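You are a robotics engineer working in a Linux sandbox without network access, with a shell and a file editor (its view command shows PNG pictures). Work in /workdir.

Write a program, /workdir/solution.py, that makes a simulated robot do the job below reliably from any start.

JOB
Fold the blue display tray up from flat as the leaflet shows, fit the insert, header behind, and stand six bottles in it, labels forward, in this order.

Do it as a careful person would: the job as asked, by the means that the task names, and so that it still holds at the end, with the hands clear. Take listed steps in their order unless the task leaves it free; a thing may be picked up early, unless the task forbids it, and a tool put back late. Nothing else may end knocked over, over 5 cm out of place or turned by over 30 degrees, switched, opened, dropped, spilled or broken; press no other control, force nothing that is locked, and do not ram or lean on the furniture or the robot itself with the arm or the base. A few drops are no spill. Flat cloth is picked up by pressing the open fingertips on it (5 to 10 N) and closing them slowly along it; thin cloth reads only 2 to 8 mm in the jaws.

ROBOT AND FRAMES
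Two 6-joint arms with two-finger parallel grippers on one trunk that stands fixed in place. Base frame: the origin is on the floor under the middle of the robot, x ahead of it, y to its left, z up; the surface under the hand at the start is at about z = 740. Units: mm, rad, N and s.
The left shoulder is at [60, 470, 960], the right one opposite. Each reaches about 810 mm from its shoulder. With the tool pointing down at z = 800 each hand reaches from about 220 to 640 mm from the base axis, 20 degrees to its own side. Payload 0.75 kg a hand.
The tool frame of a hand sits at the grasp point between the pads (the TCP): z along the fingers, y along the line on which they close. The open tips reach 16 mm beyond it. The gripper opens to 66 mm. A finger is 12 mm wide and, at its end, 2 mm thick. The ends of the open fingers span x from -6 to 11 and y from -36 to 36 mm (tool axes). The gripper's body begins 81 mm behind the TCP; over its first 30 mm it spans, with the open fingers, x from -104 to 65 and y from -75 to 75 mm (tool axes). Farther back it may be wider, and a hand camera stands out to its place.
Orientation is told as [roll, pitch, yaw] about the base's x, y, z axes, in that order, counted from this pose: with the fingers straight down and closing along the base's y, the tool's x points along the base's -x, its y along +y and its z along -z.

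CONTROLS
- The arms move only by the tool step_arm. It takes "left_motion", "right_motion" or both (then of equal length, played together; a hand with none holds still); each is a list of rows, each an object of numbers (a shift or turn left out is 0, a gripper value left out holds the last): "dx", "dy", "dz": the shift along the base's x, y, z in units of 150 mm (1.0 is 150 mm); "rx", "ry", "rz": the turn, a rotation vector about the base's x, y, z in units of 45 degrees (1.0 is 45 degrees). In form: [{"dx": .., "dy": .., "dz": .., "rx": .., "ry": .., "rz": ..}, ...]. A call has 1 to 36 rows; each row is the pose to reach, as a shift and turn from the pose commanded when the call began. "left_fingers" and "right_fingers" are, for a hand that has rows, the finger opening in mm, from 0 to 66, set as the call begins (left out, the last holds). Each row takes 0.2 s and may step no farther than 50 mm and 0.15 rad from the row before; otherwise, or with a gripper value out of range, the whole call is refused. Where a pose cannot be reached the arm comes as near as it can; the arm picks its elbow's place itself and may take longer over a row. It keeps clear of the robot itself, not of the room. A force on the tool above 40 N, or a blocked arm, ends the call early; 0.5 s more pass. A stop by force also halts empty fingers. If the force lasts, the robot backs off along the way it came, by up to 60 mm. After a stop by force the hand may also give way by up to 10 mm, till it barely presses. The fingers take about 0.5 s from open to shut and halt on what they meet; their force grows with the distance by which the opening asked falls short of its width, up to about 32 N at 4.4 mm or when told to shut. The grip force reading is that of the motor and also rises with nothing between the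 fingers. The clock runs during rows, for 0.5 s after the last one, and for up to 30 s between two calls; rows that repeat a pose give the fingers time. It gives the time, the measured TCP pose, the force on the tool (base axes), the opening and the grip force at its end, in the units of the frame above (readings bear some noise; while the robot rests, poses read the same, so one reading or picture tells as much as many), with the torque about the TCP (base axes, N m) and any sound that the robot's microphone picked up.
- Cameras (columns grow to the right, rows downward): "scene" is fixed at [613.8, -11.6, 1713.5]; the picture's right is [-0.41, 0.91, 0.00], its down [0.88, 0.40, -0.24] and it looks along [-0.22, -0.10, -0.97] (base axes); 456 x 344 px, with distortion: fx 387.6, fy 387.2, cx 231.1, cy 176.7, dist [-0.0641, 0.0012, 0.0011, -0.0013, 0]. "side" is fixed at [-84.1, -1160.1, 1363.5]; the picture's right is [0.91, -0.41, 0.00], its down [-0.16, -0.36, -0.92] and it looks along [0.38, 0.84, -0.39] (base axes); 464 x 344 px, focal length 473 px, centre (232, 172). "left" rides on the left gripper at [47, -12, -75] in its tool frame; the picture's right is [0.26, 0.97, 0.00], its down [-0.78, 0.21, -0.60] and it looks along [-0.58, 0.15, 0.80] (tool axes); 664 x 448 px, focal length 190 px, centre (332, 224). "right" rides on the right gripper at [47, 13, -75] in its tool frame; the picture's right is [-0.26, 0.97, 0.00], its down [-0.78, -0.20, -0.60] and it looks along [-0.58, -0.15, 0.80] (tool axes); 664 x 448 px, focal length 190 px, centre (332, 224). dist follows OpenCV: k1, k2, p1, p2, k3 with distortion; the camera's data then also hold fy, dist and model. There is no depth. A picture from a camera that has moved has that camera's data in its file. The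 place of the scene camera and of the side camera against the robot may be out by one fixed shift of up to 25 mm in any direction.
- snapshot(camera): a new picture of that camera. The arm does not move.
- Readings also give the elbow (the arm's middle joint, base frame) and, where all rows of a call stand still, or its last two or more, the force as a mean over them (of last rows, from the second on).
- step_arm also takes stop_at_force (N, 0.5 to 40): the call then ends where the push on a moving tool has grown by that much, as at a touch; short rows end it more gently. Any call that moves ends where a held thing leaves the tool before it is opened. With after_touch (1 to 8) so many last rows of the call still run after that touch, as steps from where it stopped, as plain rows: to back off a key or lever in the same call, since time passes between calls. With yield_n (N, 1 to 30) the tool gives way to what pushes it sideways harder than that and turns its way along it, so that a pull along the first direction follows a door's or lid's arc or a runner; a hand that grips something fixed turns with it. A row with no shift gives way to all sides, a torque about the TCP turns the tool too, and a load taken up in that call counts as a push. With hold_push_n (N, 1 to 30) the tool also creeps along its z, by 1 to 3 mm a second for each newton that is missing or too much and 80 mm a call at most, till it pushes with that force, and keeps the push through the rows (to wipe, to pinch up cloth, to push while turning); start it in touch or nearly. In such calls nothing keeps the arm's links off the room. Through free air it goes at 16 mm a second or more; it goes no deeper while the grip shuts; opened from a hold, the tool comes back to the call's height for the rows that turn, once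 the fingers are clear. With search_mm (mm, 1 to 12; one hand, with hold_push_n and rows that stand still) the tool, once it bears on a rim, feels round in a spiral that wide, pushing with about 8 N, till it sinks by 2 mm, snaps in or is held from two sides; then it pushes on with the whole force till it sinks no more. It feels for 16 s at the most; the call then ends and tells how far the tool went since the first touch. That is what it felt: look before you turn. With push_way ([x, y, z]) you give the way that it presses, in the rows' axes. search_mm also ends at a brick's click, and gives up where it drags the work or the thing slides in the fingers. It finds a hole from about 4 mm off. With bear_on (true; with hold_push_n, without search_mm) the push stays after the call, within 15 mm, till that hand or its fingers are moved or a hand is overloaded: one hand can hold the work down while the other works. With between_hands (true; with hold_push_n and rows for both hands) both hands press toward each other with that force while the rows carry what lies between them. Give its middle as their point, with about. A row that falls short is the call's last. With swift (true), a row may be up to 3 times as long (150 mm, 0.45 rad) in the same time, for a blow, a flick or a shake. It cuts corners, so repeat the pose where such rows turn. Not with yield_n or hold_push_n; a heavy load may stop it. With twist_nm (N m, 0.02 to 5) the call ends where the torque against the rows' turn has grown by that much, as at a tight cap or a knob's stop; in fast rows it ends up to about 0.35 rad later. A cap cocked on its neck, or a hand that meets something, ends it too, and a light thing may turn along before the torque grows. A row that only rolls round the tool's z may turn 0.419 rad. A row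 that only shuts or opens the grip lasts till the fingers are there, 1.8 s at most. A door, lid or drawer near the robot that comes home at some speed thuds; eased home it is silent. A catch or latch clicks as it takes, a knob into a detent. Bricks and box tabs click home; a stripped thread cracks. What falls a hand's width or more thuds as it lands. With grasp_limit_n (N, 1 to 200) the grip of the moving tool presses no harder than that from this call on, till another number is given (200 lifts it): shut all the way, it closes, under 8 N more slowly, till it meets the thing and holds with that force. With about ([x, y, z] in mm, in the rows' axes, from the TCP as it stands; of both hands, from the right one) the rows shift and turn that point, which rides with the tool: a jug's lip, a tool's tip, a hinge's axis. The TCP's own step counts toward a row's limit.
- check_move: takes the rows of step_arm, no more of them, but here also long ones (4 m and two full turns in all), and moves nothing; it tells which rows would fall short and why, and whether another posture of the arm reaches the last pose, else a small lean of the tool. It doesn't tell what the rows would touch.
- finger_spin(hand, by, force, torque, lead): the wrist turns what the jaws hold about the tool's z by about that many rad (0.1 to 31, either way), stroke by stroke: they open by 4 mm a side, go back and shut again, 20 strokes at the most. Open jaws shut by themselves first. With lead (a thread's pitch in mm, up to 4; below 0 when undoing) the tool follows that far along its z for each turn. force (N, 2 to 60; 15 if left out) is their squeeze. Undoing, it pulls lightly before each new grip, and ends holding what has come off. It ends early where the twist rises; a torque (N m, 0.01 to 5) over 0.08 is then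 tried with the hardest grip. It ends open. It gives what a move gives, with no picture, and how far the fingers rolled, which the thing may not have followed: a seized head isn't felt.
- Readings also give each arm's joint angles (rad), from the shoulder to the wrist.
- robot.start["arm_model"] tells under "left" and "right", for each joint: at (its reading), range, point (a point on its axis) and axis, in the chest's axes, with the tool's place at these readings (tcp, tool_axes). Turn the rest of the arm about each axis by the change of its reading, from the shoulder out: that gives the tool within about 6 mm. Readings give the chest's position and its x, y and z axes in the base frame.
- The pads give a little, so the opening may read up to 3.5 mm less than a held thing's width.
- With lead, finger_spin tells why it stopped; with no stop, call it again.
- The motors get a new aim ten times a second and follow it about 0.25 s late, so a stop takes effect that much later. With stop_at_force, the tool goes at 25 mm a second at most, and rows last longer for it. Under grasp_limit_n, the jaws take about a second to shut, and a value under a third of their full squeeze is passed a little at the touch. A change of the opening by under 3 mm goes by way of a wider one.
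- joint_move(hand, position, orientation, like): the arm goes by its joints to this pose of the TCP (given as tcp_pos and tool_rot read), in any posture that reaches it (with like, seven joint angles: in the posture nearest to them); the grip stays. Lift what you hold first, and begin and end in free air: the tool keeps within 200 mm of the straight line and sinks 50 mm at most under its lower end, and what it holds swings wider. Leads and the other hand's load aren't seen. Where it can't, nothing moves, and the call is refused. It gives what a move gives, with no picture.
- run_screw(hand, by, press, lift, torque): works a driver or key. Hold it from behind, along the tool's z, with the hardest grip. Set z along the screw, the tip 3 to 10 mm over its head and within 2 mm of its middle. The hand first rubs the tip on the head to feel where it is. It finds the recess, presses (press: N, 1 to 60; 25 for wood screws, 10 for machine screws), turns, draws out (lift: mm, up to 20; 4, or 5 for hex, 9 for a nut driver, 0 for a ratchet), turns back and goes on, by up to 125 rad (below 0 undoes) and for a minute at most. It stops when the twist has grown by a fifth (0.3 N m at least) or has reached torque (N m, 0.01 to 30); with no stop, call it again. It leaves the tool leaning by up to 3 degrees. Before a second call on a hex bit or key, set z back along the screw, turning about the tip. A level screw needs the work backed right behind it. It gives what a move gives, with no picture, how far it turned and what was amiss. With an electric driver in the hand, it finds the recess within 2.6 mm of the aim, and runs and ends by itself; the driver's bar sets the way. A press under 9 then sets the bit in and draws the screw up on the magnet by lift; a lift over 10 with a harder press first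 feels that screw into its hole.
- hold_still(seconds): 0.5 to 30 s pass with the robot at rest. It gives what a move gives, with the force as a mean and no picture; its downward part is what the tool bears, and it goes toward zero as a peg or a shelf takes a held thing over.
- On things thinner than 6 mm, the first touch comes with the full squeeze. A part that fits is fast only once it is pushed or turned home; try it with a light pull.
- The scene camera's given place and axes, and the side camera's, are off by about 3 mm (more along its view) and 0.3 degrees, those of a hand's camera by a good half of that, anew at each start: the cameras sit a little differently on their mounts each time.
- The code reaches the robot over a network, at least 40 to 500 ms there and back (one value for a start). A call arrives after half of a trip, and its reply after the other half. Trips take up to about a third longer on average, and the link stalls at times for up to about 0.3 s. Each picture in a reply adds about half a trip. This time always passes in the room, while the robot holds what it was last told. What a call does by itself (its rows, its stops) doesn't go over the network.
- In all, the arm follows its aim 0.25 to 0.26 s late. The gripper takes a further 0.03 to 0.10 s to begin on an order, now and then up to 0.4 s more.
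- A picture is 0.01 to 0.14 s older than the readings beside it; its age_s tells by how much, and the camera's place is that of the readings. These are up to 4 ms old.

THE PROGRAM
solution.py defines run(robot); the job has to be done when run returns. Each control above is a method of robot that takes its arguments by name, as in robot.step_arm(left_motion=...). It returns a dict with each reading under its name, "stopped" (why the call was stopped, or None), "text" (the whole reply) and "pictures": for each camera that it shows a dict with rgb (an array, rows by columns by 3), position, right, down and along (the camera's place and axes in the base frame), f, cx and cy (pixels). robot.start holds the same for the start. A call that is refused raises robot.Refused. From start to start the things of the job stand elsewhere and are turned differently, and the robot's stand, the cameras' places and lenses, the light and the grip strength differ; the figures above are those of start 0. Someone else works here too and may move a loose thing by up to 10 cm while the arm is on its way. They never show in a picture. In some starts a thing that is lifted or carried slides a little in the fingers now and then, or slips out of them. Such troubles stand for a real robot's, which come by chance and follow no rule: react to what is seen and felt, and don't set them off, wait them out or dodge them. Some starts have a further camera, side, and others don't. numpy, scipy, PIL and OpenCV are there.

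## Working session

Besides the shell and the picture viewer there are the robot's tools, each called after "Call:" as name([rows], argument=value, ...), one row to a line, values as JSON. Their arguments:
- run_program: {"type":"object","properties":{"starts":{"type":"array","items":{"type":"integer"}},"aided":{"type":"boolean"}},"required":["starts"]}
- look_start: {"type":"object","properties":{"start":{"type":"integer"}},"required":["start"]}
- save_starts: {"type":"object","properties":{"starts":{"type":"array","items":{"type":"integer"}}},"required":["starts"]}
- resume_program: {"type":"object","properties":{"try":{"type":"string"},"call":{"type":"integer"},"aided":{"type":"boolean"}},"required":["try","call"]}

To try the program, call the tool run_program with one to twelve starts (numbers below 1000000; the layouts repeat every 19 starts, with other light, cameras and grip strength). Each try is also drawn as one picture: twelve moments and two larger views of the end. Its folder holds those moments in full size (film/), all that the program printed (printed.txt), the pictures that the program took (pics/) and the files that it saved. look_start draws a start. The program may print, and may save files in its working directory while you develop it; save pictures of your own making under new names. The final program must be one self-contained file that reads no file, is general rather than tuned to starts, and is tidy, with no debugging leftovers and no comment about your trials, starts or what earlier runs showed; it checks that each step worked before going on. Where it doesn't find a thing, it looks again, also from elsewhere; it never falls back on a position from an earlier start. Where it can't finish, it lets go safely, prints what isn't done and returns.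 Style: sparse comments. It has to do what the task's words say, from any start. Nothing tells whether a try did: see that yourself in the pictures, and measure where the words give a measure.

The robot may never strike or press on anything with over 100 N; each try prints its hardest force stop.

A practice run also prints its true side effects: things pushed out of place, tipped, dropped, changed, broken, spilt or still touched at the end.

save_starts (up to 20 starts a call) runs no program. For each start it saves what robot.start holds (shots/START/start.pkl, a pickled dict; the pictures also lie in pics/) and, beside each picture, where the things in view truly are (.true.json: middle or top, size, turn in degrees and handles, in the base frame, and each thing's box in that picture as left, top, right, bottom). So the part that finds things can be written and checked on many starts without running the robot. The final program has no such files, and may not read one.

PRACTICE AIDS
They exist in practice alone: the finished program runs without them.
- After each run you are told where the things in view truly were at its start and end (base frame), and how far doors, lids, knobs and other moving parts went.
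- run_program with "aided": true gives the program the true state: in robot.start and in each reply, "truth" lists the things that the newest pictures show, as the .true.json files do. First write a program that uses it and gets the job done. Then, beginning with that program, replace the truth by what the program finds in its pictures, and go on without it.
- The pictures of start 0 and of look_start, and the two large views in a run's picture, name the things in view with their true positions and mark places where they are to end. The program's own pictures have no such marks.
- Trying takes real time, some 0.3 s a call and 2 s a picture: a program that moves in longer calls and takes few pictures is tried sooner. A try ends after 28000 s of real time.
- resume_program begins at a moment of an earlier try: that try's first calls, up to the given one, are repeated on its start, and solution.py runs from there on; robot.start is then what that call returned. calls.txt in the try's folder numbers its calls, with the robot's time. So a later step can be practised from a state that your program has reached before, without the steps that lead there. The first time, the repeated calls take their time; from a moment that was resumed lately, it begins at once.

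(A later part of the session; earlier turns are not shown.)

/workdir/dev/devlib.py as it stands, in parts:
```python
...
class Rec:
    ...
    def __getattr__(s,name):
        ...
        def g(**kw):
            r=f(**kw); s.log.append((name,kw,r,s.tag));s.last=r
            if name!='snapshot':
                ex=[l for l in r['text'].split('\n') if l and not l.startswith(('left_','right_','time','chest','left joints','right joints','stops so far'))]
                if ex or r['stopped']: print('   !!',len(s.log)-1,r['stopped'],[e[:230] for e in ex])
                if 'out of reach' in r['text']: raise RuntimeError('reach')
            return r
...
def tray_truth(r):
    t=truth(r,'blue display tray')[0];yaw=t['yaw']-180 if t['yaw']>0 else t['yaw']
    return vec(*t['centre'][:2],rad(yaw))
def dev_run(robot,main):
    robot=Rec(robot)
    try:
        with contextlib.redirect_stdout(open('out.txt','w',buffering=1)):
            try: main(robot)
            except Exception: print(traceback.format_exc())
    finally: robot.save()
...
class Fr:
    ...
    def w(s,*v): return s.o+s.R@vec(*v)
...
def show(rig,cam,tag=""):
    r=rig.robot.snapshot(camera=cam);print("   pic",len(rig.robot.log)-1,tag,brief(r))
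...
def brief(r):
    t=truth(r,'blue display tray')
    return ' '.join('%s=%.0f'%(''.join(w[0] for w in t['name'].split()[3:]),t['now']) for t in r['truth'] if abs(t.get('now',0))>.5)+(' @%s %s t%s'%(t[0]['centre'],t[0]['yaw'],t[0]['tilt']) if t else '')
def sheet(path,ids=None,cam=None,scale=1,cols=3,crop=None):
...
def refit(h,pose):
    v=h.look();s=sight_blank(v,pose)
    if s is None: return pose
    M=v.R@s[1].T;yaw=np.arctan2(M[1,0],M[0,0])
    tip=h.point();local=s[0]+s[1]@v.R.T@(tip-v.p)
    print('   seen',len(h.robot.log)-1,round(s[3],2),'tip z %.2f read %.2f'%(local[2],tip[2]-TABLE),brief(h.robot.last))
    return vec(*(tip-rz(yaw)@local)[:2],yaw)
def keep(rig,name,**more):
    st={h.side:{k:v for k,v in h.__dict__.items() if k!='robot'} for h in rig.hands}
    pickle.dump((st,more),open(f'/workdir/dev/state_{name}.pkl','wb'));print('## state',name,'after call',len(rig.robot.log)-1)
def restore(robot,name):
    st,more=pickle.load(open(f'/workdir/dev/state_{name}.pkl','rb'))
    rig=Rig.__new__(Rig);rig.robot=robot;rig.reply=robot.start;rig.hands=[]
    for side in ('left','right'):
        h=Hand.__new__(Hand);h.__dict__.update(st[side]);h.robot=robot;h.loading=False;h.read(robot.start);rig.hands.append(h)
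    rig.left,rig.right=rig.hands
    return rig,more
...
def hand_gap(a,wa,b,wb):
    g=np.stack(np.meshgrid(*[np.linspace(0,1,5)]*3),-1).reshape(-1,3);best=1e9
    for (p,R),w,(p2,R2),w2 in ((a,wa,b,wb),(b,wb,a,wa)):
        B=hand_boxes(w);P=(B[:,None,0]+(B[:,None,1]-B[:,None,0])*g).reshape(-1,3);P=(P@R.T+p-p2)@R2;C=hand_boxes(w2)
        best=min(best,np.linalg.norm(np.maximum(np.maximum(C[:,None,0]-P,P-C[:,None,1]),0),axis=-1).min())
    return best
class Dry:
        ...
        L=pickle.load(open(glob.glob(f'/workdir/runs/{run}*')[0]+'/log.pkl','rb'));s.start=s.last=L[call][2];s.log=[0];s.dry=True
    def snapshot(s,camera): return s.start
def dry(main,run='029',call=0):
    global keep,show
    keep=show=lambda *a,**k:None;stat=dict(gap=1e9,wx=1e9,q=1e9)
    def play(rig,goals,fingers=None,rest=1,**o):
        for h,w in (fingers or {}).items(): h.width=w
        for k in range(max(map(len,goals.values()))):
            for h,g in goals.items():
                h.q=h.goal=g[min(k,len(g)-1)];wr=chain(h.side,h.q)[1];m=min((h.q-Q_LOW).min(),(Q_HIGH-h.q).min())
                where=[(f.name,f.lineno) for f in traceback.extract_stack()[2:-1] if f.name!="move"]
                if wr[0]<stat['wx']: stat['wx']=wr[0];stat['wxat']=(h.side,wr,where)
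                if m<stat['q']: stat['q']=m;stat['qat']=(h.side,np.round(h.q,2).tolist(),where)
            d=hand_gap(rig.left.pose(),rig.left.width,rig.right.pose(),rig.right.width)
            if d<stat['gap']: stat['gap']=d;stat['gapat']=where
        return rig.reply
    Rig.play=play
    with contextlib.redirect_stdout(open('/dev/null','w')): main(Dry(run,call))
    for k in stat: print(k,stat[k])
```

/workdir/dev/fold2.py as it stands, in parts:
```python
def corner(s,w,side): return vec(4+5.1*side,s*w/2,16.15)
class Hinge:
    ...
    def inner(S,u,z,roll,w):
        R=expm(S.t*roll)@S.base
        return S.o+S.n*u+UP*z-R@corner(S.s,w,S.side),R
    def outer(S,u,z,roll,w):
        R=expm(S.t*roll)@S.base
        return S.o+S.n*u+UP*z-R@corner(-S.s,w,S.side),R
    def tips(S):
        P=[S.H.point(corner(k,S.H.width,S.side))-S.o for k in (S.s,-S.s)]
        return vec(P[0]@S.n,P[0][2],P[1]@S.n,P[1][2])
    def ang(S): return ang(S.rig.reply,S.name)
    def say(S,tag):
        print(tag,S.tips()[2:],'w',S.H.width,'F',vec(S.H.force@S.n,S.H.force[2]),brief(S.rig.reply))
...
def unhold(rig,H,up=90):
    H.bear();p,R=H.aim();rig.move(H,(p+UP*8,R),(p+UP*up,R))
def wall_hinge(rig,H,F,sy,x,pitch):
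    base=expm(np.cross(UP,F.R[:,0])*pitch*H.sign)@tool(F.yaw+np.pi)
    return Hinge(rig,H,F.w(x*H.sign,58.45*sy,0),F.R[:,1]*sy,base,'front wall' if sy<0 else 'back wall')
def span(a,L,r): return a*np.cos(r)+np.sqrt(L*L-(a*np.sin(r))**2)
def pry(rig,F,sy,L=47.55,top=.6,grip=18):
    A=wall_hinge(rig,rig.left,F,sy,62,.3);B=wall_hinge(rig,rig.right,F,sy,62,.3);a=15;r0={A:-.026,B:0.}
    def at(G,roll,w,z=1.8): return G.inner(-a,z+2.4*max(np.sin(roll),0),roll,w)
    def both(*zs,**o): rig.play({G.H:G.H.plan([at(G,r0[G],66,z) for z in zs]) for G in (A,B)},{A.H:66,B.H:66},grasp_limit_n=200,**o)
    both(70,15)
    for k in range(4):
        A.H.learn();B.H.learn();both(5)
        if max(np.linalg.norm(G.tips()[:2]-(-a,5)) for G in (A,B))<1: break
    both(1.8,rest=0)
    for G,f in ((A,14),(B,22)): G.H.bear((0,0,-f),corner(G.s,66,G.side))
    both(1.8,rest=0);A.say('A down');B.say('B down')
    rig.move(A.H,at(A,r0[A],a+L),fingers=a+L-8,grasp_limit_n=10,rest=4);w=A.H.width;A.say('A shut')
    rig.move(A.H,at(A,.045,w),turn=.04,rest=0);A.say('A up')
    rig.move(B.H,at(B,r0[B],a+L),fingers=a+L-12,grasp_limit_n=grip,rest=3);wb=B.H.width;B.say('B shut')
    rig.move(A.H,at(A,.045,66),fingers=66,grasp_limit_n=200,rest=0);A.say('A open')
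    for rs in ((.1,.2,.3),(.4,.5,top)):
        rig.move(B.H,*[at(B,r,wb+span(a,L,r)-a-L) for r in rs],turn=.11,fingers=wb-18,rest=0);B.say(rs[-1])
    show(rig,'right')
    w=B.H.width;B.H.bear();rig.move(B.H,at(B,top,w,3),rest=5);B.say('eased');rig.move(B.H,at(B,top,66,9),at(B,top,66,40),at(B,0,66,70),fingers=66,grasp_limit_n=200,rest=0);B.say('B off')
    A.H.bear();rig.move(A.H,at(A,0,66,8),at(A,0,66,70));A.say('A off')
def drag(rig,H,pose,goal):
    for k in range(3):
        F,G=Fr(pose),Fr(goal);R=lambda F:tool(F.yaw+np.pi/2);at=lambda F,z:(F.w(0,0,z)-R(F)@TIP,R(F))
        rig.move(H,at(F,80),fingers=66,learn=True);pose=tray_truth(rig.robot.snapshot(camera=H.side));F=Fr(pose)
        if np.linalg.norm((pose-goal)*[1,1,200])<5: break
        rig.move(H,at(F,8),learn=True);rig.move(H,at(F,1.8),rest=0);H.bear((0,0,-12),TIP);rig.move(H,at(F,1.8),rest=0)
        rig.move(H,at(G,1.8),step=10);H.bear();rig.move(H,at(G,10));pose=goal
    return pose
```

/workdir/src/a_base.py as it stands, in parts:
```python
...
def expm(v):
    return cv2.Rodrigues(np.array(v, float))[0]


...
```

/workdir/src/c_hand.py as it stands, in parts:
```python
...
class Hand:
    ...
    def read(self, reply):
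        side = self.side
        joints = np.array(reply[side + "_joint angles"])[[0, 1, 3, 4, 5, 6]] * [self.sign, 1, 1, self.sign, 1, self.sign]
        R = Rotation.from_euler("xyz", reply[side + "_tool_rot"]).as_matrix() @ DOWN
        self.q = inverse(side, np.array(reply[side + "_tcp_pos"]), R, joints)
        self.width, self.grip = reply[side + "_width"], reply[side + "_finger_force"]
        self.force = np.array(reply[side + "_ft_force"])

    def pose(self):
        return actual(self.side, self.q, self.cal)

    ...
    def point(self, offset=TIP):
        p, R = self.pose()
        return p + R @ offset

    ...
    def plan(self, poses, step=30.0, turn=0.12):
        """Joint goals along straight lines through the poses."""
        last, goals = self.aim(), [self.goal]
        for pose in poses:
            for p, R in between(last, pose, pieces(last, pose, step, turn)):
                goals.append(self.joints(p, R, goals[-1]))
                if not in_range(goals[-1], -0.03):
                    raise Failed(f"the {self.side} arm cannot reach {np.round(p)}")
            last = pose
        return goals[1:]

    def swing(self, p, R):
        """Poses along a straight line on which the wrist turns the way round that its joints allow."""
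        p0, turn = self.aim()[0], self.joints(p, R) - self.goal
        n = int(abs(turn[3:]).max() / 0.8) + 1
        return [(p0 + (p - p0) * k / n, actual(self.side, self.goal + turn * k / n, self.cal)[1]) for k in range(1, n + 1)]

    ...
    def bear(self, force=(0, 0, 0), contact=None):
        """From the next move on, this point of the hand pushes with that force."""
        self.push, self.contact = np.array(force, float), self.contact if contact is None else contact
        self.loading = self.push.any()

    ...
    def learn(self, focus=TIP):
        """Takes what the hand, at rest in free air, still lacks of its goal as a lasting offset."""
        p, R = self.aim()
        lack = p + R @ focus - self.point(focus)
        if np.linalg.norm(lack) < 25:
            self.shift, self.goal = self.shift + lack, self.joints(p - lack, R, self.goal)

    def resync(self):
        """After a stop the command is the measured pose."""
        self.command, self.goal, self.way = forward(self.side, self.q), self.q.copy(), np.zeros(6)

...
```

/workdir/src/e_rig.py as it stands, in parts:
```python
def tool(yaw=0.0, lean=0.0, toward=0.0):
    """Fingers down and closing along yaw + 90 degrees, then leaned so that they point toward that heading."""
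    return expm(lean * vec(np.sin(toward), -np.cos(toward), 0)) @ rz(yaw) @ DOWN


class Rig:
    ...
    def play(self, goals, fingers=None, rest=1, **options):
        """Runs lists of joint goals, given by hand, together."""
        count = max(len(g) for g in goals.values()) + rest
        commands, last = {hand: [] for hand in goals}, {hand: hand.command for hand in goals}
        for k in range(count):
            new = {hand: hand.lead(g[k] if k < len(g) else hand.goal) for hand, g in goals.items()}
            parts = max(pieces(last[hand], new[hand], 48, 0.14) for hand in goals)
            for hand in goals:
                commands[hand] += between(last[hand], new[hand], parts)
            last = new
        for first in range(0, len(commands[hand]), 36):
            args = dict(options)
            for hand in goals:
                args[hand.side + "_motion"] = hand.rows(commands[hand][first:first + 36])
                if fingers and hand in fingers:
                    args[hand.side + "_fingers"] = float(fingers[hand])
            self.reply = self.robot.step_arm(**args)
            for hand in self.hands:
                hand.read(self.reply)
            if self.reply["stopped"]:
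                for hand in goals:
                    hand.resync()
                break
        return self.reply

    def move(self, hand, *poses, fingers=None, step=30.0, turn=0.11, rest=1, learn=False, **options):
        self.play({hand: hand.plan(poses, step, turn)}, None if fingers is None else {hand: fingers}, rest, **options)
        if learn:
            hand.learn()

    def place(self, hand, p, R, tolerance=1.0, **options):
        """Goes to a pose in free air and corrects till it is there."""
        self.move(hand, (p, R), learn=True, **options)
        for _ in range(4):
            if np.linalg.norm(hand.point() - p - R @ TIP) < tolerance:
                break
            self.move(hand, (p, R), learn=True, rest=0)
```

```bash
cd /workdir; python3 - <<'E'
s=open('dev/fold2.py').read()
a=s.index('def pry(');b=s.index('def drag(')
s=s[:a]+'''def pry(rig,F,sy,L=47.55,top=.6,grip=18):
    A=wall_hinge(rig,rig.left,F,sy,62,.3);B=wall_hinge(rig,rig.right,F,sy,62,.3);a=15;r0={A:-.028,B:0.}
    def at(G,roll,w,z=1.8): return G.inner(-a,z+2.4*max(np.sin(roll),0),roll,w)
    def both(*zs,**o): rig.play({G.H:G.H.plan([at(G,r0[G],66,z) for z in zs]) for G in (A,B)},{A.H:66,B.H:66},grasp_limit_n=200,**o)
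    def land(G,f):
        rig.place(G.H,*at(G,r0[G],66,5));rig.move(G.H,at(G,r0[G],66),rest=0)
        G.H.bear((0,0,-f),corner(G.s,66,G.side));rig.move(G.H,at(G,r0[G],66),rest=0)
    both(70,15);A.H.learn();B.H.learn();land(B,22);B.say('B down')
    for k in range(6):
        land(A,13);z=A.tips()[3]
        if abs(z-.05)>.2:
            r0[A]-=(z-.05)/66;rig.move(A.H,at(A,r0[A],66),rest=0)
        A.say('A down')
        rig.move(A.H,at(A,r0[A],a+L),fingers=a+L-8,grasp_limit_n=8,rest=4);w=A.H.width;A.say('A shut')
        rig.move(A.H,at(A,.04,w),turn=.04,rest=0);A.say('A up')
        if A.H.width>a+L-6: break
        A.H.bear();rig.move(A.H,at(A,0,66,8),fingers=66,grasp_limit_n=200,learn=True)
    rig.move(B.H,at(B,r0[B],a+L),fingers=a+L-12,grasp_limit_n=grip,rest=3);wb=B.H.width;B.say('B shut')
    rig.move(A.H,at(A,.04,66),fingers=66,grasp_limit_n=200,rest=0)
    rig.move(B.H,*[at(B,r,wb+span(a,L,r)-a-L) for r in (.1,.2,.3,.4,.5,top)],turn=.11,fingers=wb-18,rest=3);B.say('top')
    rig.move(B.H,*[at(B,r,wb+span(a,L,r)-a-L) for r in (.5,.4,.3)],turn=.11,fingers=B.H.width+4,rest=0);B.say('back')
    B.H.bear();rig.move(B.H,at(B,.3,66,5),at(B,.3,66,40),at(B,0,66,70),fingers=66,grasp_limit_n=200,rest=0);B.say('B off')
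    A.H.bear();rig.move(A.H,at(A,0,66,8),at(A,0,66,70));A.say('A off')
def pin(rig,H,F,X,Y,force=20,lean=.6):
    head=F.yaw+(np.pi if H.sign>0 else 0);R=tool(head,lean,head)
    c=corner(0,0,np.sign(-R[2,0]));at=lambda z:(F.w(X,Y,z)-R@c,R)
    rig.move(H,*H.swing(*at(90)),fingers=0,grasp_limit_n=200);rig.move(H,at(8),learn=True);rig.move(H,at(1.8),rest=0);H.bear((0,0,-force),c);rig.move(H,at(1.8),rest=0)
def bend(rig,F,sy,top=143,r=37,w=32):
    B=wall_hinge(rig,rig.right,F,sy,50,.25);H=B.H;c=corner(-B.s,w,B.side)
    def at(r,d): return B.outer(r*np.cos(rad(d)),1.4+r*np.sin(rad(d)),np.interp(d,(30,110),(-.38,0)),w)
    def deg(): t=B.tips();return np.degrees(np.arctan2(t[3]-1.4,t[2]))
    rig.move(H,B.outer(56,60,-.38,w),fingers=w,learn=True);rig.move(H,B.outer(52,4,-.38,w),learn=True)
    rig.move(H,at(42,3),rest=0);B.say('under')
    for seq in (((39,12),(36,25)),((34,45),(34,65)),((35,85),(r,105))):
        rig.move(H,*[at(*q) for q in seq],step=10,rest=0);B.say(seq[-1])
    d=top;rig.move(H,at(r,125),at(r,d),rest=0);B.say(deg())
    for k in range(4):
        if top-deg()<1.5: break
        d+=top-deg();rig.move(H,at(r,d),rest=0);B.say(deg())
    rig.robot.hold_still(seconds=4)
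    rig.move(H,*[at(r,q) for q in (125,105,85,70)],B.outer(15,70,-.1,w));B.say('rest')
'''+s[b:]
open('dev/fold2.py','w').write(s)
E
cat > solution.py <<'E'
exec(open('/workdir/dev/devlib.py').read());exec(open('/workdir/dev/fold2.py').read())
def run(robot): dev_run(robot,main)
def main(robot):
    rig,m=restore(robot,'b');Lh,H=rig.hands
    now=lambda: Fr(vec(395,-54,rad(-91)) if isinstance(robot,Dry) else tray_truth(robot.snapshot(camera='scene')))
    for sy in (1,-1):
        pry(rig,now(),sy)
    keep(rig,'c')
    for sy in (1,-1):
        F=now();rig.move(H,(vec(400,-170,860),H.aim()[1]));pin(rig,Lh,F,-35,-15*sy);bend(rig,F,sy);unhold(rig,Lh);show(rig,'right')
    keep(rig,'d')
E
./dry 030 23
```

```text
Traceback (most recent call last):
  File "/workdir/./dry", line 3, in <module>
    exec(open('/workdir/solution.py').read());dry(main,*sys.argv[1:2])
                                              ~~~^^^^^^^^^^^^^^^^^^^^^
  File "<string>", line 123, in dry
  File "<string>", line 10, in main
  File "<string>", line 64, in bend
  File "<string>", line 482, in move
  File "<string>", line 307, in plan
Failed: the right arm cannot reach [ 500. -101.  823.]
```

```bash
cd /workdir; sed -i 's/    def snapshot(s,camera): return s.start/    def snapshot(s,camera): return s.start\n    def hold_still(s,**k): return s.start/' dev/devlib.py
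sed -i 's/F,sy,50,.25)/F,sy,62,.33)/; s/B.outer(56,60,-.38,w),fingers=w,learn=True);rig.move(H,B.outer(52,4,-.38,w)/B.outer(54,60,-.2,w),fingers=w,learn=True);rig.move(H,B.outer(51,4,-.35,w)/; s/(-.38,0)),w)/(-.35,0)),w)/' dev/fold2.py; ./dry 030 23
```

```text
gap 0.0
wx 228.59639771991897
q 0.08246097733956925
wxat ('right', array([ 228.6, -174.7,  943.2]), [('main', 10), ('bend', 64)])
qat ('left', [-0.77, 1.11, 0.78, -0.29, 1.06, -2.24], [('main', 7), ('pry', 42), ('land', 39)])
gapat [('main', 10), ('bend', 67)]
```

```bash
cd /workdir; sed -i 's/F,sy,62,.33)/F,sy,35,.6)/; s/force=20,lean=.6):\n    head/XX/; s/def pin(rig,H,F,X,Y,force=20,lean=.6)/def pin(rig,H,F,X,Y,force=22,lean=.7)/' dev/fold2.py; sed -i 's/-35,-15/-40,-15/' solution.py; ./dry 030 23
```

```text
Traceback (most recent call last):
  File "/workdir/./dry", line 3, in <module>
    exec(open('/workdir/solution.py').read());dry(main,*sys.argv[1:2])
                                              ~~~^^^^^^^^^^^^^^^^^^^^^
  File "<string>", line 124, in dry
  File "<string>", line 10, in main
  File "<string>", line 67, in bend
  File "<string>", line 482, in move
  File "<string>", line 307, in plan
Failed: the right arm cannot reach [317. -89. 784.]
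```

```bash
cd /workdir; sed -i 's/cannot reach {np.round(p)}")/cannot reach {np.round(p)}, {np.round(goals[-1], 2).tolist()}")/' src/c_hand.py; ./dry 030 23 2>&1 | tail -1
```

```text
Failed: the right arm cannot reach [317. -89. 784.], [0.92, 0.47, 2.16, 2.4, 0.21, -3.07]
```

```bash
cd /workdir; python3 - <<'E'
s=open('dev/devlib.py').read()
s=s.replace("stat=dict(gap=1e9,wx=1e9,q=1e9)","stat=dict(gap=1e9,wx=1e9,q=1e9,q4=1e9)").replace("                if m<stat['q']","                if abs(h.q[4])<stat['q4']: stat['q4']=abs(h.q[4]);stat['q4at']=(h.side,where)\n                if m<stat['q']")
s=s.replace("    for k in stat: print(k,stat[k])","    for k in ('gap','wx','q','q4'): print(k,round(stat[k],2),stat[k+'at'])")
open('dev/devlib.py','w').write(s)
E
sed -i 's/F,sy,35,.6)/F,sy,58,.33)/' dev/fold2.py; sed -i 's/-40,-15/-52,-15/' solution.py; ./dry 030 23 2>&1 | tail -4
```

```text
gap 0.0 [('main', 10), ('bend', 68)]
wx 228.68 ('right', array([ 228.7, -170.7,  943.2]), [('main', 10), ('bend', 64)])
q 0.08 ('right', [0.53, 1.11, 0.79, 0.45, 1.41, -1.05], [('main', 10), ('bend', 64)])
q4 0.18 ('right', [('main', 10), ('bend', 65)])
```

```bash
cd /workdir; cat > /tmp/t.py <<'E'
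exec(open('/workdir/solution.py').read())
rig,m=restore(Dry('030',23),'b');F=Fr(vec(395,-54,rad(-91)))
for sy in (1,-1):
  B=wall_hinge(rig,rig.right,F,sy,58,.33)
  for lean,X in ((.7,-52),(.8,-52),(.7,-65)):
    R=tool(F.yaw,lean,F.yaw);c=corner(0,0,np.sign(-R[2,0]));a=(F.w(X,-15*sy,1.8)-R@c,R)
    b=B.outer(-29,24,0,32);print(sy,lean,X,hand_gap(a,0,b,32),F.l(a[0]+R@vec(-120,0,-97)),F.l(b[0]+b[1]@vec(-120,0,-97)),F.l(b[0]+b[1]@vec(-120,0,-142)))
E
python3 /tmp/t.py
```

```text
1 0.7 -52 0.0 [-26.2 -15.  171.5] [-27.5  13.5 172.9] [-12.9  13.5 215.5]
1 0.8 -52 15.75962083744451 [-43.2 -15.  173.2] [-27.5  13.5 172.9] [-12.9  13.5 215.5]
1 0.7 -65 11.763351683331553 [-39.2 -15.  171.5] [-27.5  13.5 172.9] [-12.9  13.5 215.5]
-1 0.7 -52 0.0 [-26.2  15.  171.5] [-27.5 -13.5 172.9] [-12.9 -13.5 215.5]
-1 0.8 -52 15.75962083744451 [-43.2  15.  173.2] [-27.5 -13.5 172.9] [-12.9 -13.5 215.5]
-1 0.7 -65 11.763351683331559 [-39.2  15.  171.5] [-27.5 -13.5 172.9] [-12.9 -13.5 215.5]
```

```bash
cd /workdir; sed -i 's/F,sy,58,.33)/F,sy,66,.33)/; s/force=22,lean=.7)/force=22,lean=.75)/' dev/fold2.py; ./dry 030 23 2>&1 | tail -4
```

```text
gap 9.47 [('main', 7), ('pry', 40), ('land', 39)]
wx 228.51 ('right', array([ 228.5, -178.7,  943.2]), [('main', 10), ('bend', 64)])
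q 0.08 ('left', [-0.77, 1.11, 0.78, -0.29, 1.06, -2.24], [('main', 7), ('pry', 42), ('land', 39)])
q4 0.16 ('right', [('main', 10), ('bend', 65)])
```

Call:
resume_program(try="030_start3", call=34, aided=true)

```text
start 3: the program ran to its end; ended at 201 s after 130 calls; force stops 2, the hardest at 41 N; side effects: none; picture: runs/033_start3/film.png
truly, at the start (base frame, mm): blue display tray middle [487.0, -71.0, 741.0], turned -87.0 degrees; white display insert middle [516.0, -433.0, 802.0], turned 2.0 degrees; syrup bottle middle [324.0, 217.0, 788.0], turned -32.0 degrees; syrup bottle middle [388.0, 225.0, 788.0], turned -173.0 degrees; syrup bottle middle [580.0, 168.0, 788.0], turned -96.0 degrees; syrup bottle middle [357.0, 319.0, 788.0], turned 163.0 degrees; syrup bottle middle [515.0, 201.0, 788.0], turned -149.0 degrees; syrup bottle middle [532.0, 288.0, 788.0], turned 38.0 degrees; blue display tray front wall middle [404.0, -74.0, 741.0], turned to -0.0 degrees (shut 90.0, open 0.0); blue display tray left front ear middle [401.0, 39.0, 741.0], turned to -0.0 degrees (shut 90.0, open 0.0); blue display tray right front ear middle [411.0, -188.0, 741.0], turned to 0.0 degrees (shut 90.0, open 0.0); blue display tray left inner wall middle [479.0, 95.0, 741.0], turned to -0.0 degrees (shut 90.0, open 0.0); blue display tray left outer wall middle [481.0, 44.0, 741.0], turned to 0.0 degrees (shut 90.0, open 0.0); blue display tray left wall top middle [480.0, 70.0, 741.0], turned to -0.0 degrees (shut 90.0, open 0.0); blue display tray right outer wall middle [492.0, -185.0, 741.0], turned to 0.0 degrees (shut 90.0, open 0.0); blue display tray right wall top middle [493.0, -211.0, 741.0], turned to -0.0 degrees (shut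 90.0, open 0.0)
truly, at the end (base frame, mm): blue display tray middle [406.0, -62.0, 741.0], turned -99.0 degrees; white display insert middle [516.0, -433.0, 802.0], turned 2.0 degrees; syrup bottle middle [324.0, 217.0, 788.0], turned -32.0 degrees; syrup bottle middle [388.0, 225.0, 788.0], turned -173.0 degrees; syrup bottle middle [580.0, 168.0, 788.0], turned -96.0 degrees; syrup bottle middle [357.0, 319.0, 788.0], turned 163.0 degrees; syrup bottle middle [515.0, 201.0, 788.0], turned -149.0 degrees; syrup bottle middle [532.0, 288.0, 788.0], turned 38.0 degrees; blue display tray left outer wall middle [424.0, 51.0, 741.0], turned to 0.2 degrees (shut 90.0, open 0.0); blue display tray front wall middle [325.0, -49.0, 741.0], turned to 0.1 degrees (shut 90.0, open 0.0); blue display tray back wall middle [487.0, -75.0, 743.0], turned to 5.9 degrees (shut 90.0, open 0.0); blue display tray left back ear middle [503.0, 38.0, 743.0], turned to 0.2 degrees (shut 90.0, open 0.0); blue display tray right front ear middle [309.0, -162.0, 741.0], turned to 0.7 degrees (shut 90.0, open 0.0); blue display tray left wall top middle [428.0, 76.0, 741.0], turned to -0.0 degrees (shut 90.0, open 0.0); blue display tray right outer wall middle [388.0, -175.0, 741.0], turned to 0.1 degrees (shut 90.0, open 0.0); blue display tray left inner wall middle [432.0, 101.0, 741.0], turned to -0.1 degrees (shut 90.0, open 0.0)
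truly, parts that move: blue display tray front wall turns from 90 (shut) to 0 (open) degrees: -0 at the start, -0 to 0.8 on the way, 0.1 at the end; blue display tray left front ear turns from 90 (shut) to 0 (open) degrees: -0 at the start, -0 to 1.2 on the way, 1.1 at the end; blue display tray right front ear turns from 90 (shut) to 0 (open) degrees: 0 at the start, 0 to 0.8 on the way, 0.7 at the end; blue display tray left inner wall turns from 90 (shut) to 0 (open) degrees: -0 at the start, -0.1 to -0 on the way, -0.1 at the end; blue display tray left outer wall turns from 90 (shut) to 0 (open) degrees: 0 at the start, 0 to 0.6 on the way, 0.2 at the end; blue display tray left wall top turns from 90 (shut) to 0 (open) degrees: -0 at the start, -0.1 to -0 on the way, -0 at the end; blue display tray right outer wall turns from 90 (shut) to 0 (open) degrees: 0 at the start, 0 to 0.9 on the way, 0.1 at the end; blue display tray right wall top turns from 90 (shut) to 0 (open) degrees: -0 at the start, -0.1 to -0 on the way, -0.1 at the end
```

```bash
cd /workdir; ./o | sed 's/, 741.0//'
```

```text
== /workdir/runs/033_start3
B down [51.2  1.6] w 66.0 F [-0.7 21.9]  @[399.0, -54.0] -91.0 t0
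A down [51.   0.3] w 65.5 F [-4.2 13.5]  @[399.0, -54.0] -91.0 t0
A shut [47.3  0.5] w 61.0 F [7.6 8.8]  @[399.0, -54.0] -91.0 t0
A up [47.1  5. ] w 60.7 F [8.3 6.9] bw=6 @[399.0, -54.0] -91.0 t0
B shut [46.3  2.4] w 56.0 F [ 6.2 13.3] bw=7 @[397.0, -54.0] -90.0 t0
top [22.1 23.1] w 37.3 F [3.9 9.1] bw=5 row=1 @[390.0, -53.0] -94.0 t0
back [30.1 13.5] w 40.9 F [-8.2 27.2] bw=3 row=1 @[390.0, -52.0] -94.0 t0
B off [51.4 72.6] w 66.0 F [-4.6  0.6] bw=5 row=1 @[390.0, -52.0] -95.0 t0
A off [48.5 66.6] w 65.8 F [ 0.4 -1.9] bw=5 row=1 @[390.0, -52.0] -95.0 t0
B down [50.5  1.5] w 66.0 F [ 0.3 25.5] rfe=1 row=1 @[390.0, -52.0] -95.0 t0
A down [50.1  0.8] w 65.7 F [-3.3  8.2] rfe=1 row=1 @[390.0, -52.0] -95.0 t0
A shut [49.3  0.9] w 60.0 F [ 5.  16.1] rfe=1 row=1 @[390.0, -52.0] -94.0 t0
A up [44.1  4.3] w 55.0 F [ 4.5 16. ] rfe=1 row=1 @[390.0, -52.0] -94.0 t0
   !! 38 stopped in row 2 (left hand): the force on the tool passed its limit at 40 N (the readings are from after the stop); the commanded pose is now the measured one ['stopped in row 2 (left hand):
A down [47.2  0.8] w 58.9 F [-1.6 13.4] lfe=1 rfe=1 fw=1 low=1 row=1 @[391.0, -53.0] -95.0 t0
A shut [46.8  0.7] w 55.1 F [ 6.9 26.6] lfe=1 rfe=1 fw=1 row=1 low=1 @[391.0, -53.0] -95.0 t0
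A up [44.2  4. ] w 53.1 F [ 8.  21.5] lfe=1 rfe=1 fw=1 low=1 row=1 @[392.0, -54.0] -95.0 t0
A down [49.3  0.9] w 65.6 F [-3.2  9.8] lfe=1 rfe=1 fw=1 @[395.0, -56.0] -96.0 t0
A shut [49.3  0.8] w 55.2 F [ 7.7 24.6] lfe=1 rfe=1 fw=1 @[395.0, -56.0] -96.0 t0
A up [47.   4.1] w 53.6 F [ 6.9 17.6] lfe=1 rfe=1 @[396.0, -57.0] -96.0 t0
A down [50.   0.7] w 65.5 F [-2.3 16.1] lfe=1 rfe=1 @[401.0, -60.0] -98.0 t0
A shut [50.   0.8] w 56.7 F [ 7.6 28.1] lfe=1 rfe=1 @[401.0, -60.0] -98.0 t0
A up [45.5  3.8] w 54.5 F [ 4.6 18. ] lfe=1 rfe=1 row=1 @[401.0, -60.0] -98.0 t0
A down [50.3  0.7] w 65.8 F [ 1. 22.] lfe=1 rfe=1 row=1 @[404.0, -61.0] -98.0 t0
A shut [49.8  0.4] w 56.3 F [11.6 33.8] lfe=1 rfe=1 row=1 @[404.0, -61.0] -98.0 t0
A up [46.6  3.5] w 53.9 F [ 8.9 23.1] lfe=1 rfe=1 row=1 @[405.0, -63.0] -99.0 t0
A down [51.7  0.7] w 66.2 F [ 8.4 30.6] lfe=1 rfe=1 @[408.0, -65.0] -100.0 t0
   !! 83 stopped in row 3 (left hand): the force on the tool passed its limit at 41 N (the readings are from after the stop); the commanded pose is now the measured one ['stopped in row 3 (left hand):
A shut [51.8  1. ] w 59.6 F [1.6 6.3] lfe=1 rfe=1 @[408.0, -65.0] -100.0 t0
A up [45.5  3.2] w 61.5 F [ 9.7 23.4] lfe=1 rfe=1 @[410.0, -68.0] -100.0 t0
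B shut [35.4  4.9] w 50.8 F [0.4 0.8] lfe=1 rfe=1 @[411.0, -68.0] -100.0 t0
top [10.7 31. ] w 33.3 F [3.7 1.4] lfe=1 rfe=1 @[413.0, -68.0] -100.0 t0
back [20.1 20.4] w 37.2 F [-3.7 -2.3] lfe=1 rfe=1 @[413.0, -68.0] -100.0 t0
B off [36.2 93.5] w 66.1 F [-2.5 -1.8] lfe=1 rfe=1 @[413.0, -68.0] -100.0 t0
A off [41.3 60.3] w 65.5 F [ 0.4 -1.4] lfe=1 rfe=1 @[417.0, -61.0] -100.0 t0
## state c after call 90
under [58.6 27.6] w 31.9 F [ 6.4 -1.5] bw=6 lfe=1 @[409.0, -65.0] -99.0 t0
(36, 25) [50.4 40.8] w 31.9 F [ 6.4 -1.6] bw=6 lfe=1 @[409.0, -65.0] -99.0 t0
(34, 65) [29.8 56.4] w 31.9 F [ 4.3 -2.4] bw=6 lfe=1 @[409.0, -65.0] -99.0 t0
(37, 105) [ 6.5 63.6] w 31.9 F [ 3.6 -1.9] bw=6 lfe=1 @[409.0, -65.0] -99.0 t0
109.30101434094371 [-15.1  44.5] w 31.9 F [2.2 0.1] bw=6 lfe=1 @[409.0, -65.0] -99.0 t0
125.82668657363425 [-21.8  31.5] w 31.9 F [1.1 1.3] bw=6 lfe=1 @[409.0, -65.0] -99.0 t0
139.72689189478857 [-21.1  19.3] w 31.9 F [-2.7  1. ] bw=6 lfe=1 @[409.0, -65.0] -99.0 t0
143.181615136829 [-20.3  16.6] w 31.9 F [-3.   1.7] bw=6 lfe=1 @[409.0, -65.0] -99.0 t0
rest [30.6 96.1] w 31.9 F [ 4.  -2.2] lfe=1 bw=6 @[409.0, -65.0] -99.0 t0
   pic 110  bw=6 lfe=1 @[407.0, -63.0] -99.0 t0
under [25.7 28. ] w 31.9 F [1.3 1.6] rfe=1 bw=6 lfe=1 @[408.0, -64.0] -99.0 t0
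(36, 25) [16.4 40.8] w 31.9 F [ 0.5 -2.4] bw=6 rfe=1 lfe=1 @[408.0, -64.0] -99.0 t0
(34, 65) [-1.8 56.7] w 31.9 F [1.7 0.9] bw=6 rfe=1 lfe=1 @[408.0, -64.0] -99.0 t0
(37, 105) [-25.5  63.7] w 31.9 F [3.7 0.9] bw=6 lfe=1 @[408.0, -64.0] -99.0 t0
132.97118472018218 [-45.1  49.8] w 31.9 F [3.5 1.9] bw=6 lfe=1 @[408.0, -64.0] -99.0 t0
137.42845436200992 [-46.9  44.5] w 31.9 F [3.6 2.2] bw=6 lfe=1 @[408.0, -64.0] -99.0 t0
139.92029842542163 [-47.6  41.4] w 31.9 F [3.8 1.9] bw=6 lfe=1 @[408.0, -64.0] -99.0 t0
142.1371224429312 [-49.   39.5] w 31.9 F [3.  1.4] bw=6 @[408.0, -64.0] -99.0 t0
rest [-2.3 93.5] w 31.9 F [ 1.5 -1.9] bw=6 lfe=1 rfe=1 @[408.0, -64.0] -99.0 t0
   pic 130  bw=6 rfe=1 @[406.0, -62.0] -99.0 t0
## state d after call 130
```

```bash
cd /workdir; python3 - <<'E'
s=open('src/e_rig.py').read()
s=s.replace('''                for hand in goals:
                    hand.resync()''','''                for hand in self.hands:
                    hand.resync()''').replace("        if learn:\n","        if learn and not self.reply[\"stopped\"]:\n")
open('src/e_rig.py','w').write(s)
s=open('dev/fold2.py').read()
a=s.index('def pry(');b=s.index('def pin(')
s=s[:a]+'''def ease(rig,H,w,up=70):
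    H.bear();p,R=H.aim();rig.move(H,(p+UP*3,R),rest=0);rig.move(H,(p+UP*5,R),(p+UP*up,R),fingers=w,grasp_limit_n=200)
def pinch_roll(rig,B,A=None,L=47.55,top=.62,flat=False):
    a=15
    def at(G,roll,w,z=1.8): return G.inner(-a,z+2.4*max(np.sin(roll),0),roll,w)
    def land(G,roll,force,s):
        rig.move(G.H,at(G,roll,66,70),fingers=66,grasp_limit_n=200);rig.move(G.H,at(G,roll,66,15),learn=True)
        rig.place(G.H,*at(G,roll,66,5));rig.move(G.H,at(G,roll,66),rest=0)
        G.H.bear((0,0,-force),corner(s*G.s,66,G.side));rig.move(G.H,at(G,roll,66),rest=0)
    def catch(G):
        land(G,-.036,5,-1);G.say('down')
        rig.move(G.H,at(G,-.036,a+L),fingers=a+L-7,grasp_limit_n=9,rest=4);G.say('shut');w=max(G.H.width,a+L-3)
        G.H.bear((0,0,-15),corner(G.s,w,G.side));rig.move(G.H,at(G,-.026,w),fingers=a+L-10,rest=1);G.say('pressed')
        rig.move(G.H,at(G,.04,w),turn=.04,rest=0);G.say('up')
        return G.H.width>a+L-8
    if flat and A is None:
        ok=catch(B)
    else:
        land(B,0,19,1);ok=A is None or catch(A)
        if ok: rig.move(B.H,at(B,0,a+L),fingers=a+L-10,grasp_limit_n=10,rest=4);B.say('B shut')
        if A: ease(rig,A.H,66,12)
    if ok:
        wb=B.H.width
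        rig.move(B.H,*[at(B,r,wb+span(a,L,r)-a-L) for r in np.linspace(.1,top,6)],turn=.11,fingers=wb-16,rest=5);B.say('top')
        rig.move(B.H,*[at(B,r,wb+span(a,L,r)-a-L) for r in np.linspace(top,.3,4)[1:]],turn=.11,fingers=min(B.H.width+2,66),rest=0)
    ease(rig,B.H,66);B.say('off')
    if A: ease(rig,A.H,66)
def about(S,roll,depth,u=0,z=0):
    R=expm(S.t*roll)@S.base
    return S.o+UP*(.8+z)+S.n*u+expm(S.t*roll)@UP*depth-R@corner(0,0,S.side),R
def hook_bend(G,th,L=47.55,lean=.5,top=.92):
    rig,H=G.rig,G.H;e=L*vec(np.cos(th),np.sin(th))
    rig.move(H,G.outer(e[0]+10,60,-.2,40),fingers=40,learn=True)
    rig.move(H,G.outer(e[0]+6,4,-lean,40),learn=True)
    u=e[0]-(e[1]-4)*np.tan(lean)-1
    rig.move(H,G.outer(u,4,-lean,40),rest=0)
    rig.move(H,G.outer(u,4,-lean,22),fingers=22,rest=0)
    rig.move(H,G.outer(u,7,-lean,8),fingers=0,grasp_limit_n=20,rest=5);G.say('hooked')
    u=G.tips()[2]-22;d=33
    rig.move(H,*[about(G,r,d,u) for r in np.linspace(-lean,top,8)],turn=.09,grasp_limit_n=200,fingers=0,rest=20);G.say('bent')
    rig.move(H,*[about(G,r,d,u) for r in np.linspace(top,0,4)]);p,R=H.aim()
    rig.move(H,(p,R),fingers=40,rest=0);rig.move(H,(p+UP*50,R));G.say('rest')
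'''+s[b:s.index('def bend(')]+s[s.index('def drag('):]
open('dev/fold2.py','w').write(s)
s=open('dev/devlib.py').read()
s=s.replace("print('   !!',len(s.log)-1,r['stopped'],[e[:230] for e in ex])","print('   !!',len(s.log)-1,(r['stopped'] or '')[:80],[e[:150] for e in ex if not e.startswith('stopped')])")
s=s.replace("if abs(t.get('now',0))>.5)+(' @%s %s t%s'%(t[0]['centre'],t[0]['yaw'],t[0]['tilt'])","if abs(t.get('now',0))>1.5)+(' @%d,%d,%d %d t%s'%(*t[0]['centre'],t[0]['yaw'],t[0]['tilt'])")
open('dev/devlib.py','w').write(s)
E
cat > solution.py <<'E'
exec(open('/workdir/dev/devlib.py').read());exec(open('/workdir/dev/fold2.py').read())
def run(robot): dev_run(robot,main)
def main(robot):
    rig,m=restore(robot,'b');Lh,H=rig.hands;dry=isinstance(robot,Dry)
    def now(name,fake):
        if dry: return Fr(vec(395,-54,rad(-91))),fake
        r=robot.snapshot(camera='right');print('pic',len(robot.log)-1,brief(r));return Fr(tray_truth(r)),ang(r,name)
    for sy,name in ((1,'back wall'),(-1,'front wall')):
        for k in range(5):
            F,th=now(name,[0,21][k>0])
            if th>15: break
            pinch_roll(rig,wall_hinge(rig,H,F,sy,66,.3),wall_hinge(rig,Lh,F,sy,66,.3) if th<3 else None)
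        else: return
        rig.move(Lh,(vec(380,130,870),Lh.aim()[1]))
        hook_bend(wall_hinge(rig,H,F,sy,60,.35 if sy>0 else .2),rad(th),lean=.45)
    now('',0);keep(rig,'d')
E
./dry 030 23 2>&1 | tail -4
```

```text
gap 4.46 [('main', 12), ('pinch_roll', 51), ('catch', 43), ('land', 39)]
wx 209.96 ('right', array([ 210. , -144.9,  939.8]), [('main', 15), ('hook_bend', 70)])
q -0.0 ('right', [0.51, 1.19, 0.66, 0.5, 1.54, -1.01], [('main', 15), ('hook_bend', 70)])
q4 0.16 ('right', [('main', 15), ('hook_bend', 72)])
```

```bash
cd /workdir; python3 - <<'E'
s=open('dev/fold2.py').read()
s=s.replace("rig.move(G.H,at(G,roll,66,70),fingers=66","p,R=at(G,roll,66);rig.move(G.H,(p-R[:,2]*70,R),fingers=66")
s=s.replace("(p+UP*up,R),fingers=w","(p+UP*up-R[:,2]*up*.4,R),fingers=w").replace("def ease(rig,H,w,up=70)","def ease(rig,H,w,up=50)")
open('dev/fold2.py','w').write(s)
E
sed -i 's/60,.35 if sy>0 else .2/70,.45 if sy>0 else .25/' solution.py; ./dry 030 23 2>&1 | tail -4
```

```text
gap 12.15 [('main', 12), ('pinch_roll', 53), ('ease', 34)]
wx 210.36 ('right', array([ 210.4, -165.6,  938.1]), [('main', 15), ('hook_bend', 70)])
q 0.09 ('right', [0.46, 1.1, 0.86, 0.59, 1.41, -1.12], [('main', 15), ('hook_bend', 70)])
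q4 0.01 ('right', [('main', 15), ('hook_bend', 73)])
```

Call:
resume_program(try="030_start3", call=34, aided=true)

```text
start 3: the program ran to its end; ended at 46 s after 1 calls; force stops 0; side effects: none; picture: runs/034_start3/film.png
truly, at the start (base frame, mm): blue display tray middle [487.0, -71.0, 741.0], turned -87.0 degrees; white display insert middle [516.0, -433.0, 802.0], turned 2.0 degrees; syrup bottle middle [324.0, 217.0, 788.0], turned -32.0 degrees; syrup bottle middle [388.0, 225.0, 788.0], turned -173.0 degrees; syrup bottle middle [580.0, 168.0, 788.0], turned -96.0 degrees; syrup bottle middle [357.0, 319.0, 788.0], turned 163.0 degrees; syrup bottle middle [515.0, 201.0, 788.0], turned -149.0 degrees; syrup bottle middle [532.0, 288.0, 788.0], turned 38.0 degrees; blue display tray front wall middle [404.0, -74.0, 741.0], turned to -0.0 degrees (shut 90.0, open 0.0); blue display tray left front ear middle [401.0, 39.0, 741.0], turned to -0.0 degrees (shut 90.0, open 0.0); blue display tray right front ear middle [411.0, -188.0, 741.0], turned to 0.0 degrees (shut 90.0, open 0.0); blue display tray left inner wall middle [479.0, 95.0, 741.0], turned to -0.0 degrees (shut 90.0, open 0.0); blue display tray left outer wall middle [481.0, 44.0, 741.0], turned to 0.0 degrees (shut 90.0, open 0.0); blue display tray left wall top middle [480.0, 70.0, 741.0], turned to -0.0 degrees (shut 90.0, open 0.0); blue display tray right outer wall middle [492.0, -185.0, 741.0], turned to 0.0 degrees (shut 90.0, open 0.0); blue display tray right wall top middle [493.0, -211.0, 741.0], turned to -0.0 degrees (shut 90.0, open 0.0)
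truly, at the end (base frame, mm): blue display tray middle [399.0, -54.0, 741.0], turned -91.0 degrees; white display insert middle [516.0, -433.0, 802.0], turned 2.0 degrees; syrup bottle middle [324.0, 217.0, 788.0], turned -32.0 degrees; syrup bottle middle [388.0, 225.0, 788.0], turned -173.0 degrees; syrup bottle middle [580.0, 168.0, 788.0], turned -96.0 degrees; syrup bottle middle [357.0, 319.0, 788.0], turned 163.0 degrees; syrup bottle middle [515.0, 201.0, 788.0], turned -149.0 degrees; syrup bottle middle [532.0, 288.0, 788.0], turned 38.0 degrees; blue display tray right inner wall middle [397.0, -220.0, 741.0], turned to 0.0 degrees (shut 90.0, open 0.0); blue display tray right wall top middle [397.0, -194.0, 741.0], turned to 0.0 degrees (shut 90.0, open 0.0); blue display tray left inner wall middle [402.0, 111.0, 741.0], turned to -0.1 degrees (shut 90.0, open 0.0); blue display tray left wall top middle [402.0, 86.0, 741.0], turned to -0.1 degrees (shut 90.0, open 0.0); blue display tray right outer wall middle [397.0, -169.0, 741.0], turned to 0.1 degrees (shut 90.0, open 0.0); blue display tray left outer wall middle [401.0, 60.0, 741.0], turned to 0.2 degrees (shut 90.0, open 0.0); blue display tray right back ear middle [478.0, -169.0, 741.0], turned to 0.2 degrees (shut 90.0, open 0.0); blue display tray right front ear middle [317.0, -167.0, 741.0], turned to 0.0 degrees (shut 90.0, open 0.0)
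truly, parts that move: blue display tray front wall turns from 90 (shut) to 0 (open) degrees: -0 at the start, -0 to -0 on the way, -0 at the end; blue display tray left front ear turns from 90 (shut) to 0 (open) degrees: -0 at the start, -0 to -0 on the way, -0 at the end; blue display tray right front ear turns from 90 (shut) to 0 (open) degrees: 0 at the start, 0 to 0 on the way, 0 at the end; blue display tray left inner wall turns from 90 (shut) to 0 (open) degrees: -0 at the start, -0.1 to -0 on the way, -0.1 at the end; blue display tray left outer wall turns from 90 (shut) to 0 (open) degrees: 0 at the start, 0 to 0.2 on the way, 0.2 at the end; blue display tray left wall top turns from 90 (shut) to 0 (open) degrees: -0 at the start, -0.1 to -0 on the way, -0.1 at the end; blue display tray right outer wall turns from 90 (shut) to 0 (open) degrees: 0 at the start, 0 to 0.1 on the way, 0.1 at the end; blue display tray right wall top turns from 90 (shut) to 0 (open) degrees: -0 at the start, -0 to -0 on the way, 0 at the end
```

```bash
cd /workdir; ./o
```

```text
== /workdir/runs/034_start3
pic 1  @399,-54,741 -91 t0
Traceback (most recent call last):
  File "<string>", line 28, in dev_run
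  File "solution.py", line 11, in main
    if th>15: break
       ^^^^^
TypeError: '>' not supported between instances of 'NoneType' and 'int'
```

```bash
cd /workdir; cat >> dev/devlib.py <<'E'
KNOWN={}
def state(rig,*names):
    need={'blue display tray '+n for n in names}|{'blue display tray'}
    for cam in ('right','scene','left','side'):
        r=rig.robot.snapshot(camera=cam)
        for t in r['truth']:
            KNOWN[t['name']]=t;need.discard(t['name'])
        if not need: break
    r=dict(truth=list(KNOWN.values()));print('pic',len(rig.robot.log)-1,brief(r),need or '')
    return Fr(tray_truth(r)),[ang(r,n) for n in names]
E
python3 - <<'E'
s=open('/workdir/dev/fold2.py').read()
s=s[:s.index('def drag(')]+'''def drag(rig,H,pose,goal):
    for k in range(4):
        F,G=Fr(pose),Fr(goal);R=lambda F:tool(F.yaw+np.pi/2);at=lambda F,z:(F.w(0,0,z)-R(F)@TIP,R(F))
        rig.move(H,*H.swing(*at(F,90)),fingers=66,learn=True);pose=refit(H,pose);F=Fr(pose)
        if np.linalg.norm((pose-goal)*[1,1,200])<7 or k==3: return pose
        rig.move(H,at(F,8),learn=True);rig.move(H,at(F,1.8),rest=0);H.bear((0,0,-12),TIP);rig.move(H,at(F,1.8),rest=0)
        rig.move(H,at(G,1.8),step=10);got=H.point()-G.w(0,0,0);H.bear();p,Rn=H.pose();rig.move(H,(p+UP*10,Rn));pose=goal+[*got[:2],0]
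'''
open('/workdir/dev/fold2.py','w').write(s)
E
cat > solution.py <<'E'
exec(open('/workdir/dev/devlib.py').read());exec(open('/workdir/dev/fold2.py').read())
def run(robot): dev_run(robot,main)
def main(robot):
    rig,m=restore(robot,'b');Lh,H=rig.hands;dry=isinstance(robot,Dry);goal=vec(387,-88,-np.pi/2)
    rig.move(Lh,(vec(380,170,900),Lh.aim()[1]))
    if not dry: drag(rig,H,vec(399,-54,rad(-91)),goal)
    rig.move(H,*H.swing(vec(390,-200,870),tool(np.pi/2,.3,np.pi/2)));keep(rig,'c')
    for sy,name in ((1,'back wall'),(-1,'front wall')):
        for k in range(5):
            F,(th,)=(Fr(goal),[[0,21][k>0]]) if dry else state(rig,name)
            if th>15: break
            pinch_roll(rig,wall_hinge(rig,H,F,sy,72,.25),wall_hinge(rig,Lh,F,sy,76,.35) if th<3 else None)
        else: return
        rig.move(Lh,(vec(380,130,870),Lh.aim()[1]))
        hook_bend(wall_hinge(rig,H,F,sy,75,.2),rad(th),lean=.45)
    if not dry: state(rig,'front wall','back wall')
    keep(rig,'d')
E
./dry 030 23 2>&1 | tail -4
```

```text
gap 24.43 [('main', 12), ('pinch_roll', 53), ('ease', 34)]
wx 203.34 ('right', array([ 203.3, -197.1,  940. ]), [('main', 15), ('hook_bend', 70)])
q 0.07 ('right', [0.49, 1.12, 0.78, 0.36, 1.58, -1.06], [('main', 15), ('hook_bend', 70)])
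q4 0.28 ('right', [('main', 15), ('hook_bend', 72)])
```

Call:
resume_program(try="030_start3", call=34, aided=true)

```text
start 3: the program ran to its end; ended at 125 s after 59 calls; force stops 0; side effects: none; picture: runs/035_start3/film.png
truly, at the start (base frame, mm): blue display tray middle [487.0, -71.0, 741.0], turned -87.0 degrees; white display insert middle [516.0, -433.0, 802.0], turned 2.0 degrees; syrup bottle middle [324.0, 217.0, 788.0], turned -32.0 degrees; syrup bottle middle [388.0, 225.0, 788.0], turned -173.0 degrees; syrup bottle middle [580.0, 168.0, 788.0], turned -96.0 degrees; syrup bottle middle [357.0, 319.0, 788.0], turned 163.0 degrees; syrup bottle middle [515.0, 201.0, 788.0], turned -149.0 degrees; syrup bottle middle [532.0, 288.0, 788.0], turned 38.0 degrees; blue display tray front wall middle [404.0, -74.0, 741.0], turned to -0.0 degrees (shut 90.0, open 0.0); blue display tray left front ear middle [401.0, 39.0, 741.0], turned to -0.0 degrees (shut 90.0, open 0.0); blue display tray right front ear middle [411.0, -188.0, 741.0], turned to 0.0 degrees (shut 90.0, open 0.0); blue display tray left inner wall middle [479.0, 95.0, 741.0], turned to -0.0 degrees (shut 90.0, open 0.0); blue display tray left outer wall middle [481.0, 44.0, 741.0], turned to 0.0 degrees (shut 90.0, open 0.0); blue display tray left wall top middle [480.0, 70.0, 741.0], turned to -0.0 degrees (shut 90.0, open 0.0); blue display tray right outer wall middle [492.0, -185.0, 741.0], turned to 0.0 degrees (shut 90.0, open 0.0); blue display tray right wall top middle [493.0, -211.0, 741.0], turned to -0.0 degrees (shut 90.0, open 0.0)
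truly, at the end (base frame, mm): blue display tray middle [412.0, -88.0, 741.0], turned -94.0 degrees; white display insert middle [516.0, -433.0, 802.0], turned 2.0 degrees; syrup bottle middle [324.0, 217.0, 788.0], turned -32.0 degrees; syrup bottle middle [388.0, 225.0, 788.0], turned -173.0 degrees; syrup bottle middle [580.0, 168.0, 788.0], turned -96.0 degrees; syrup bottle middle [357.0, 319.0, 788.0], turned 163.0 degrees; syrup bottle middle [515.0, 201.0, 788.0], turned -149.0 degrees; syrup bottle middle [532.0, 288.0, 788.0], turned 38.0 degrees; blue display tray right back ear middle [465.0, -206.0, 763.0], turned to -1.2 degrees (shut 90.0, open 0.0); blue display tray back wall middle [473.0, -92.0, 764.0], turned to 83.3 degrees (shut 90.0, open 0.0); blue display tray right outer wall middle [404.0, -202.0, 741.0], turned to 0.9 degrees (shut 90.0, open 0.0); blue display tray right wall top middle [402.0, -228.0, 742.0], turned to -0.0 degrees (shut 90.0, open 0.0); blue display tray right inner wall middle [400.0, -253.0, 742.0], turned to 0.0 degrees (shut 90.0, open 0.0); blue display tray left inner wall middle [425.0, 78.0, 741.0], turned to -0.0 degrees (shut 90.0, open 0.0); blue display tray left wall top middle [423.0, 52.0, 741.0], turned to 0.1 degrees (shut 90.0, open 0.0); blue display tray left front ear middle [341.0, 32.0, 742.0], turned to 0.3 degrees (shut 90.0, open 0.0)
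truly, parts that move: blue display tray front wall turns from 90 (shut) to 0 (open) degrees: -0 at the start, -0 to 1.2 on the way, 1.2 at the end; blue display tray left front ear turns from 90 (shut) to 0 (open) degrees: -0 at the start, -0 to 0.5 on the way, 0.3 at the end; blue display tray right front ear turns from 90 (shut) to 0 (open) degrees: 0 at the start, 0 to 0.8 on the way, 0.8 at the end; blue display tray left inner wall turns from 90 (shut) to 0 (open) degrees: -0 at the start, -0.1 to -0 on the way, -0 at the end; blue display tray left outer wall turns from 90 (shut) to 0 (open) degrees: 0 at the start, 0 to 0.5 on the way, 0.3 at the end; blue display tray left wall top turns from 90 (shut) to 0 (open) degrees: -0 at the start, -0.1 to 0.2 on the way, 0.1 at the end; blue display tray right outer wall turns from 90 (shut) to 0 (open) degrees: 0 at the start, 0 to 0.9 on the way, 0.9 at the end; blue display tray right wall top turns from 90 (shut) to 0 (open) degrees: -0 at the start, -0 to -0 on the way, -0 at the end
```

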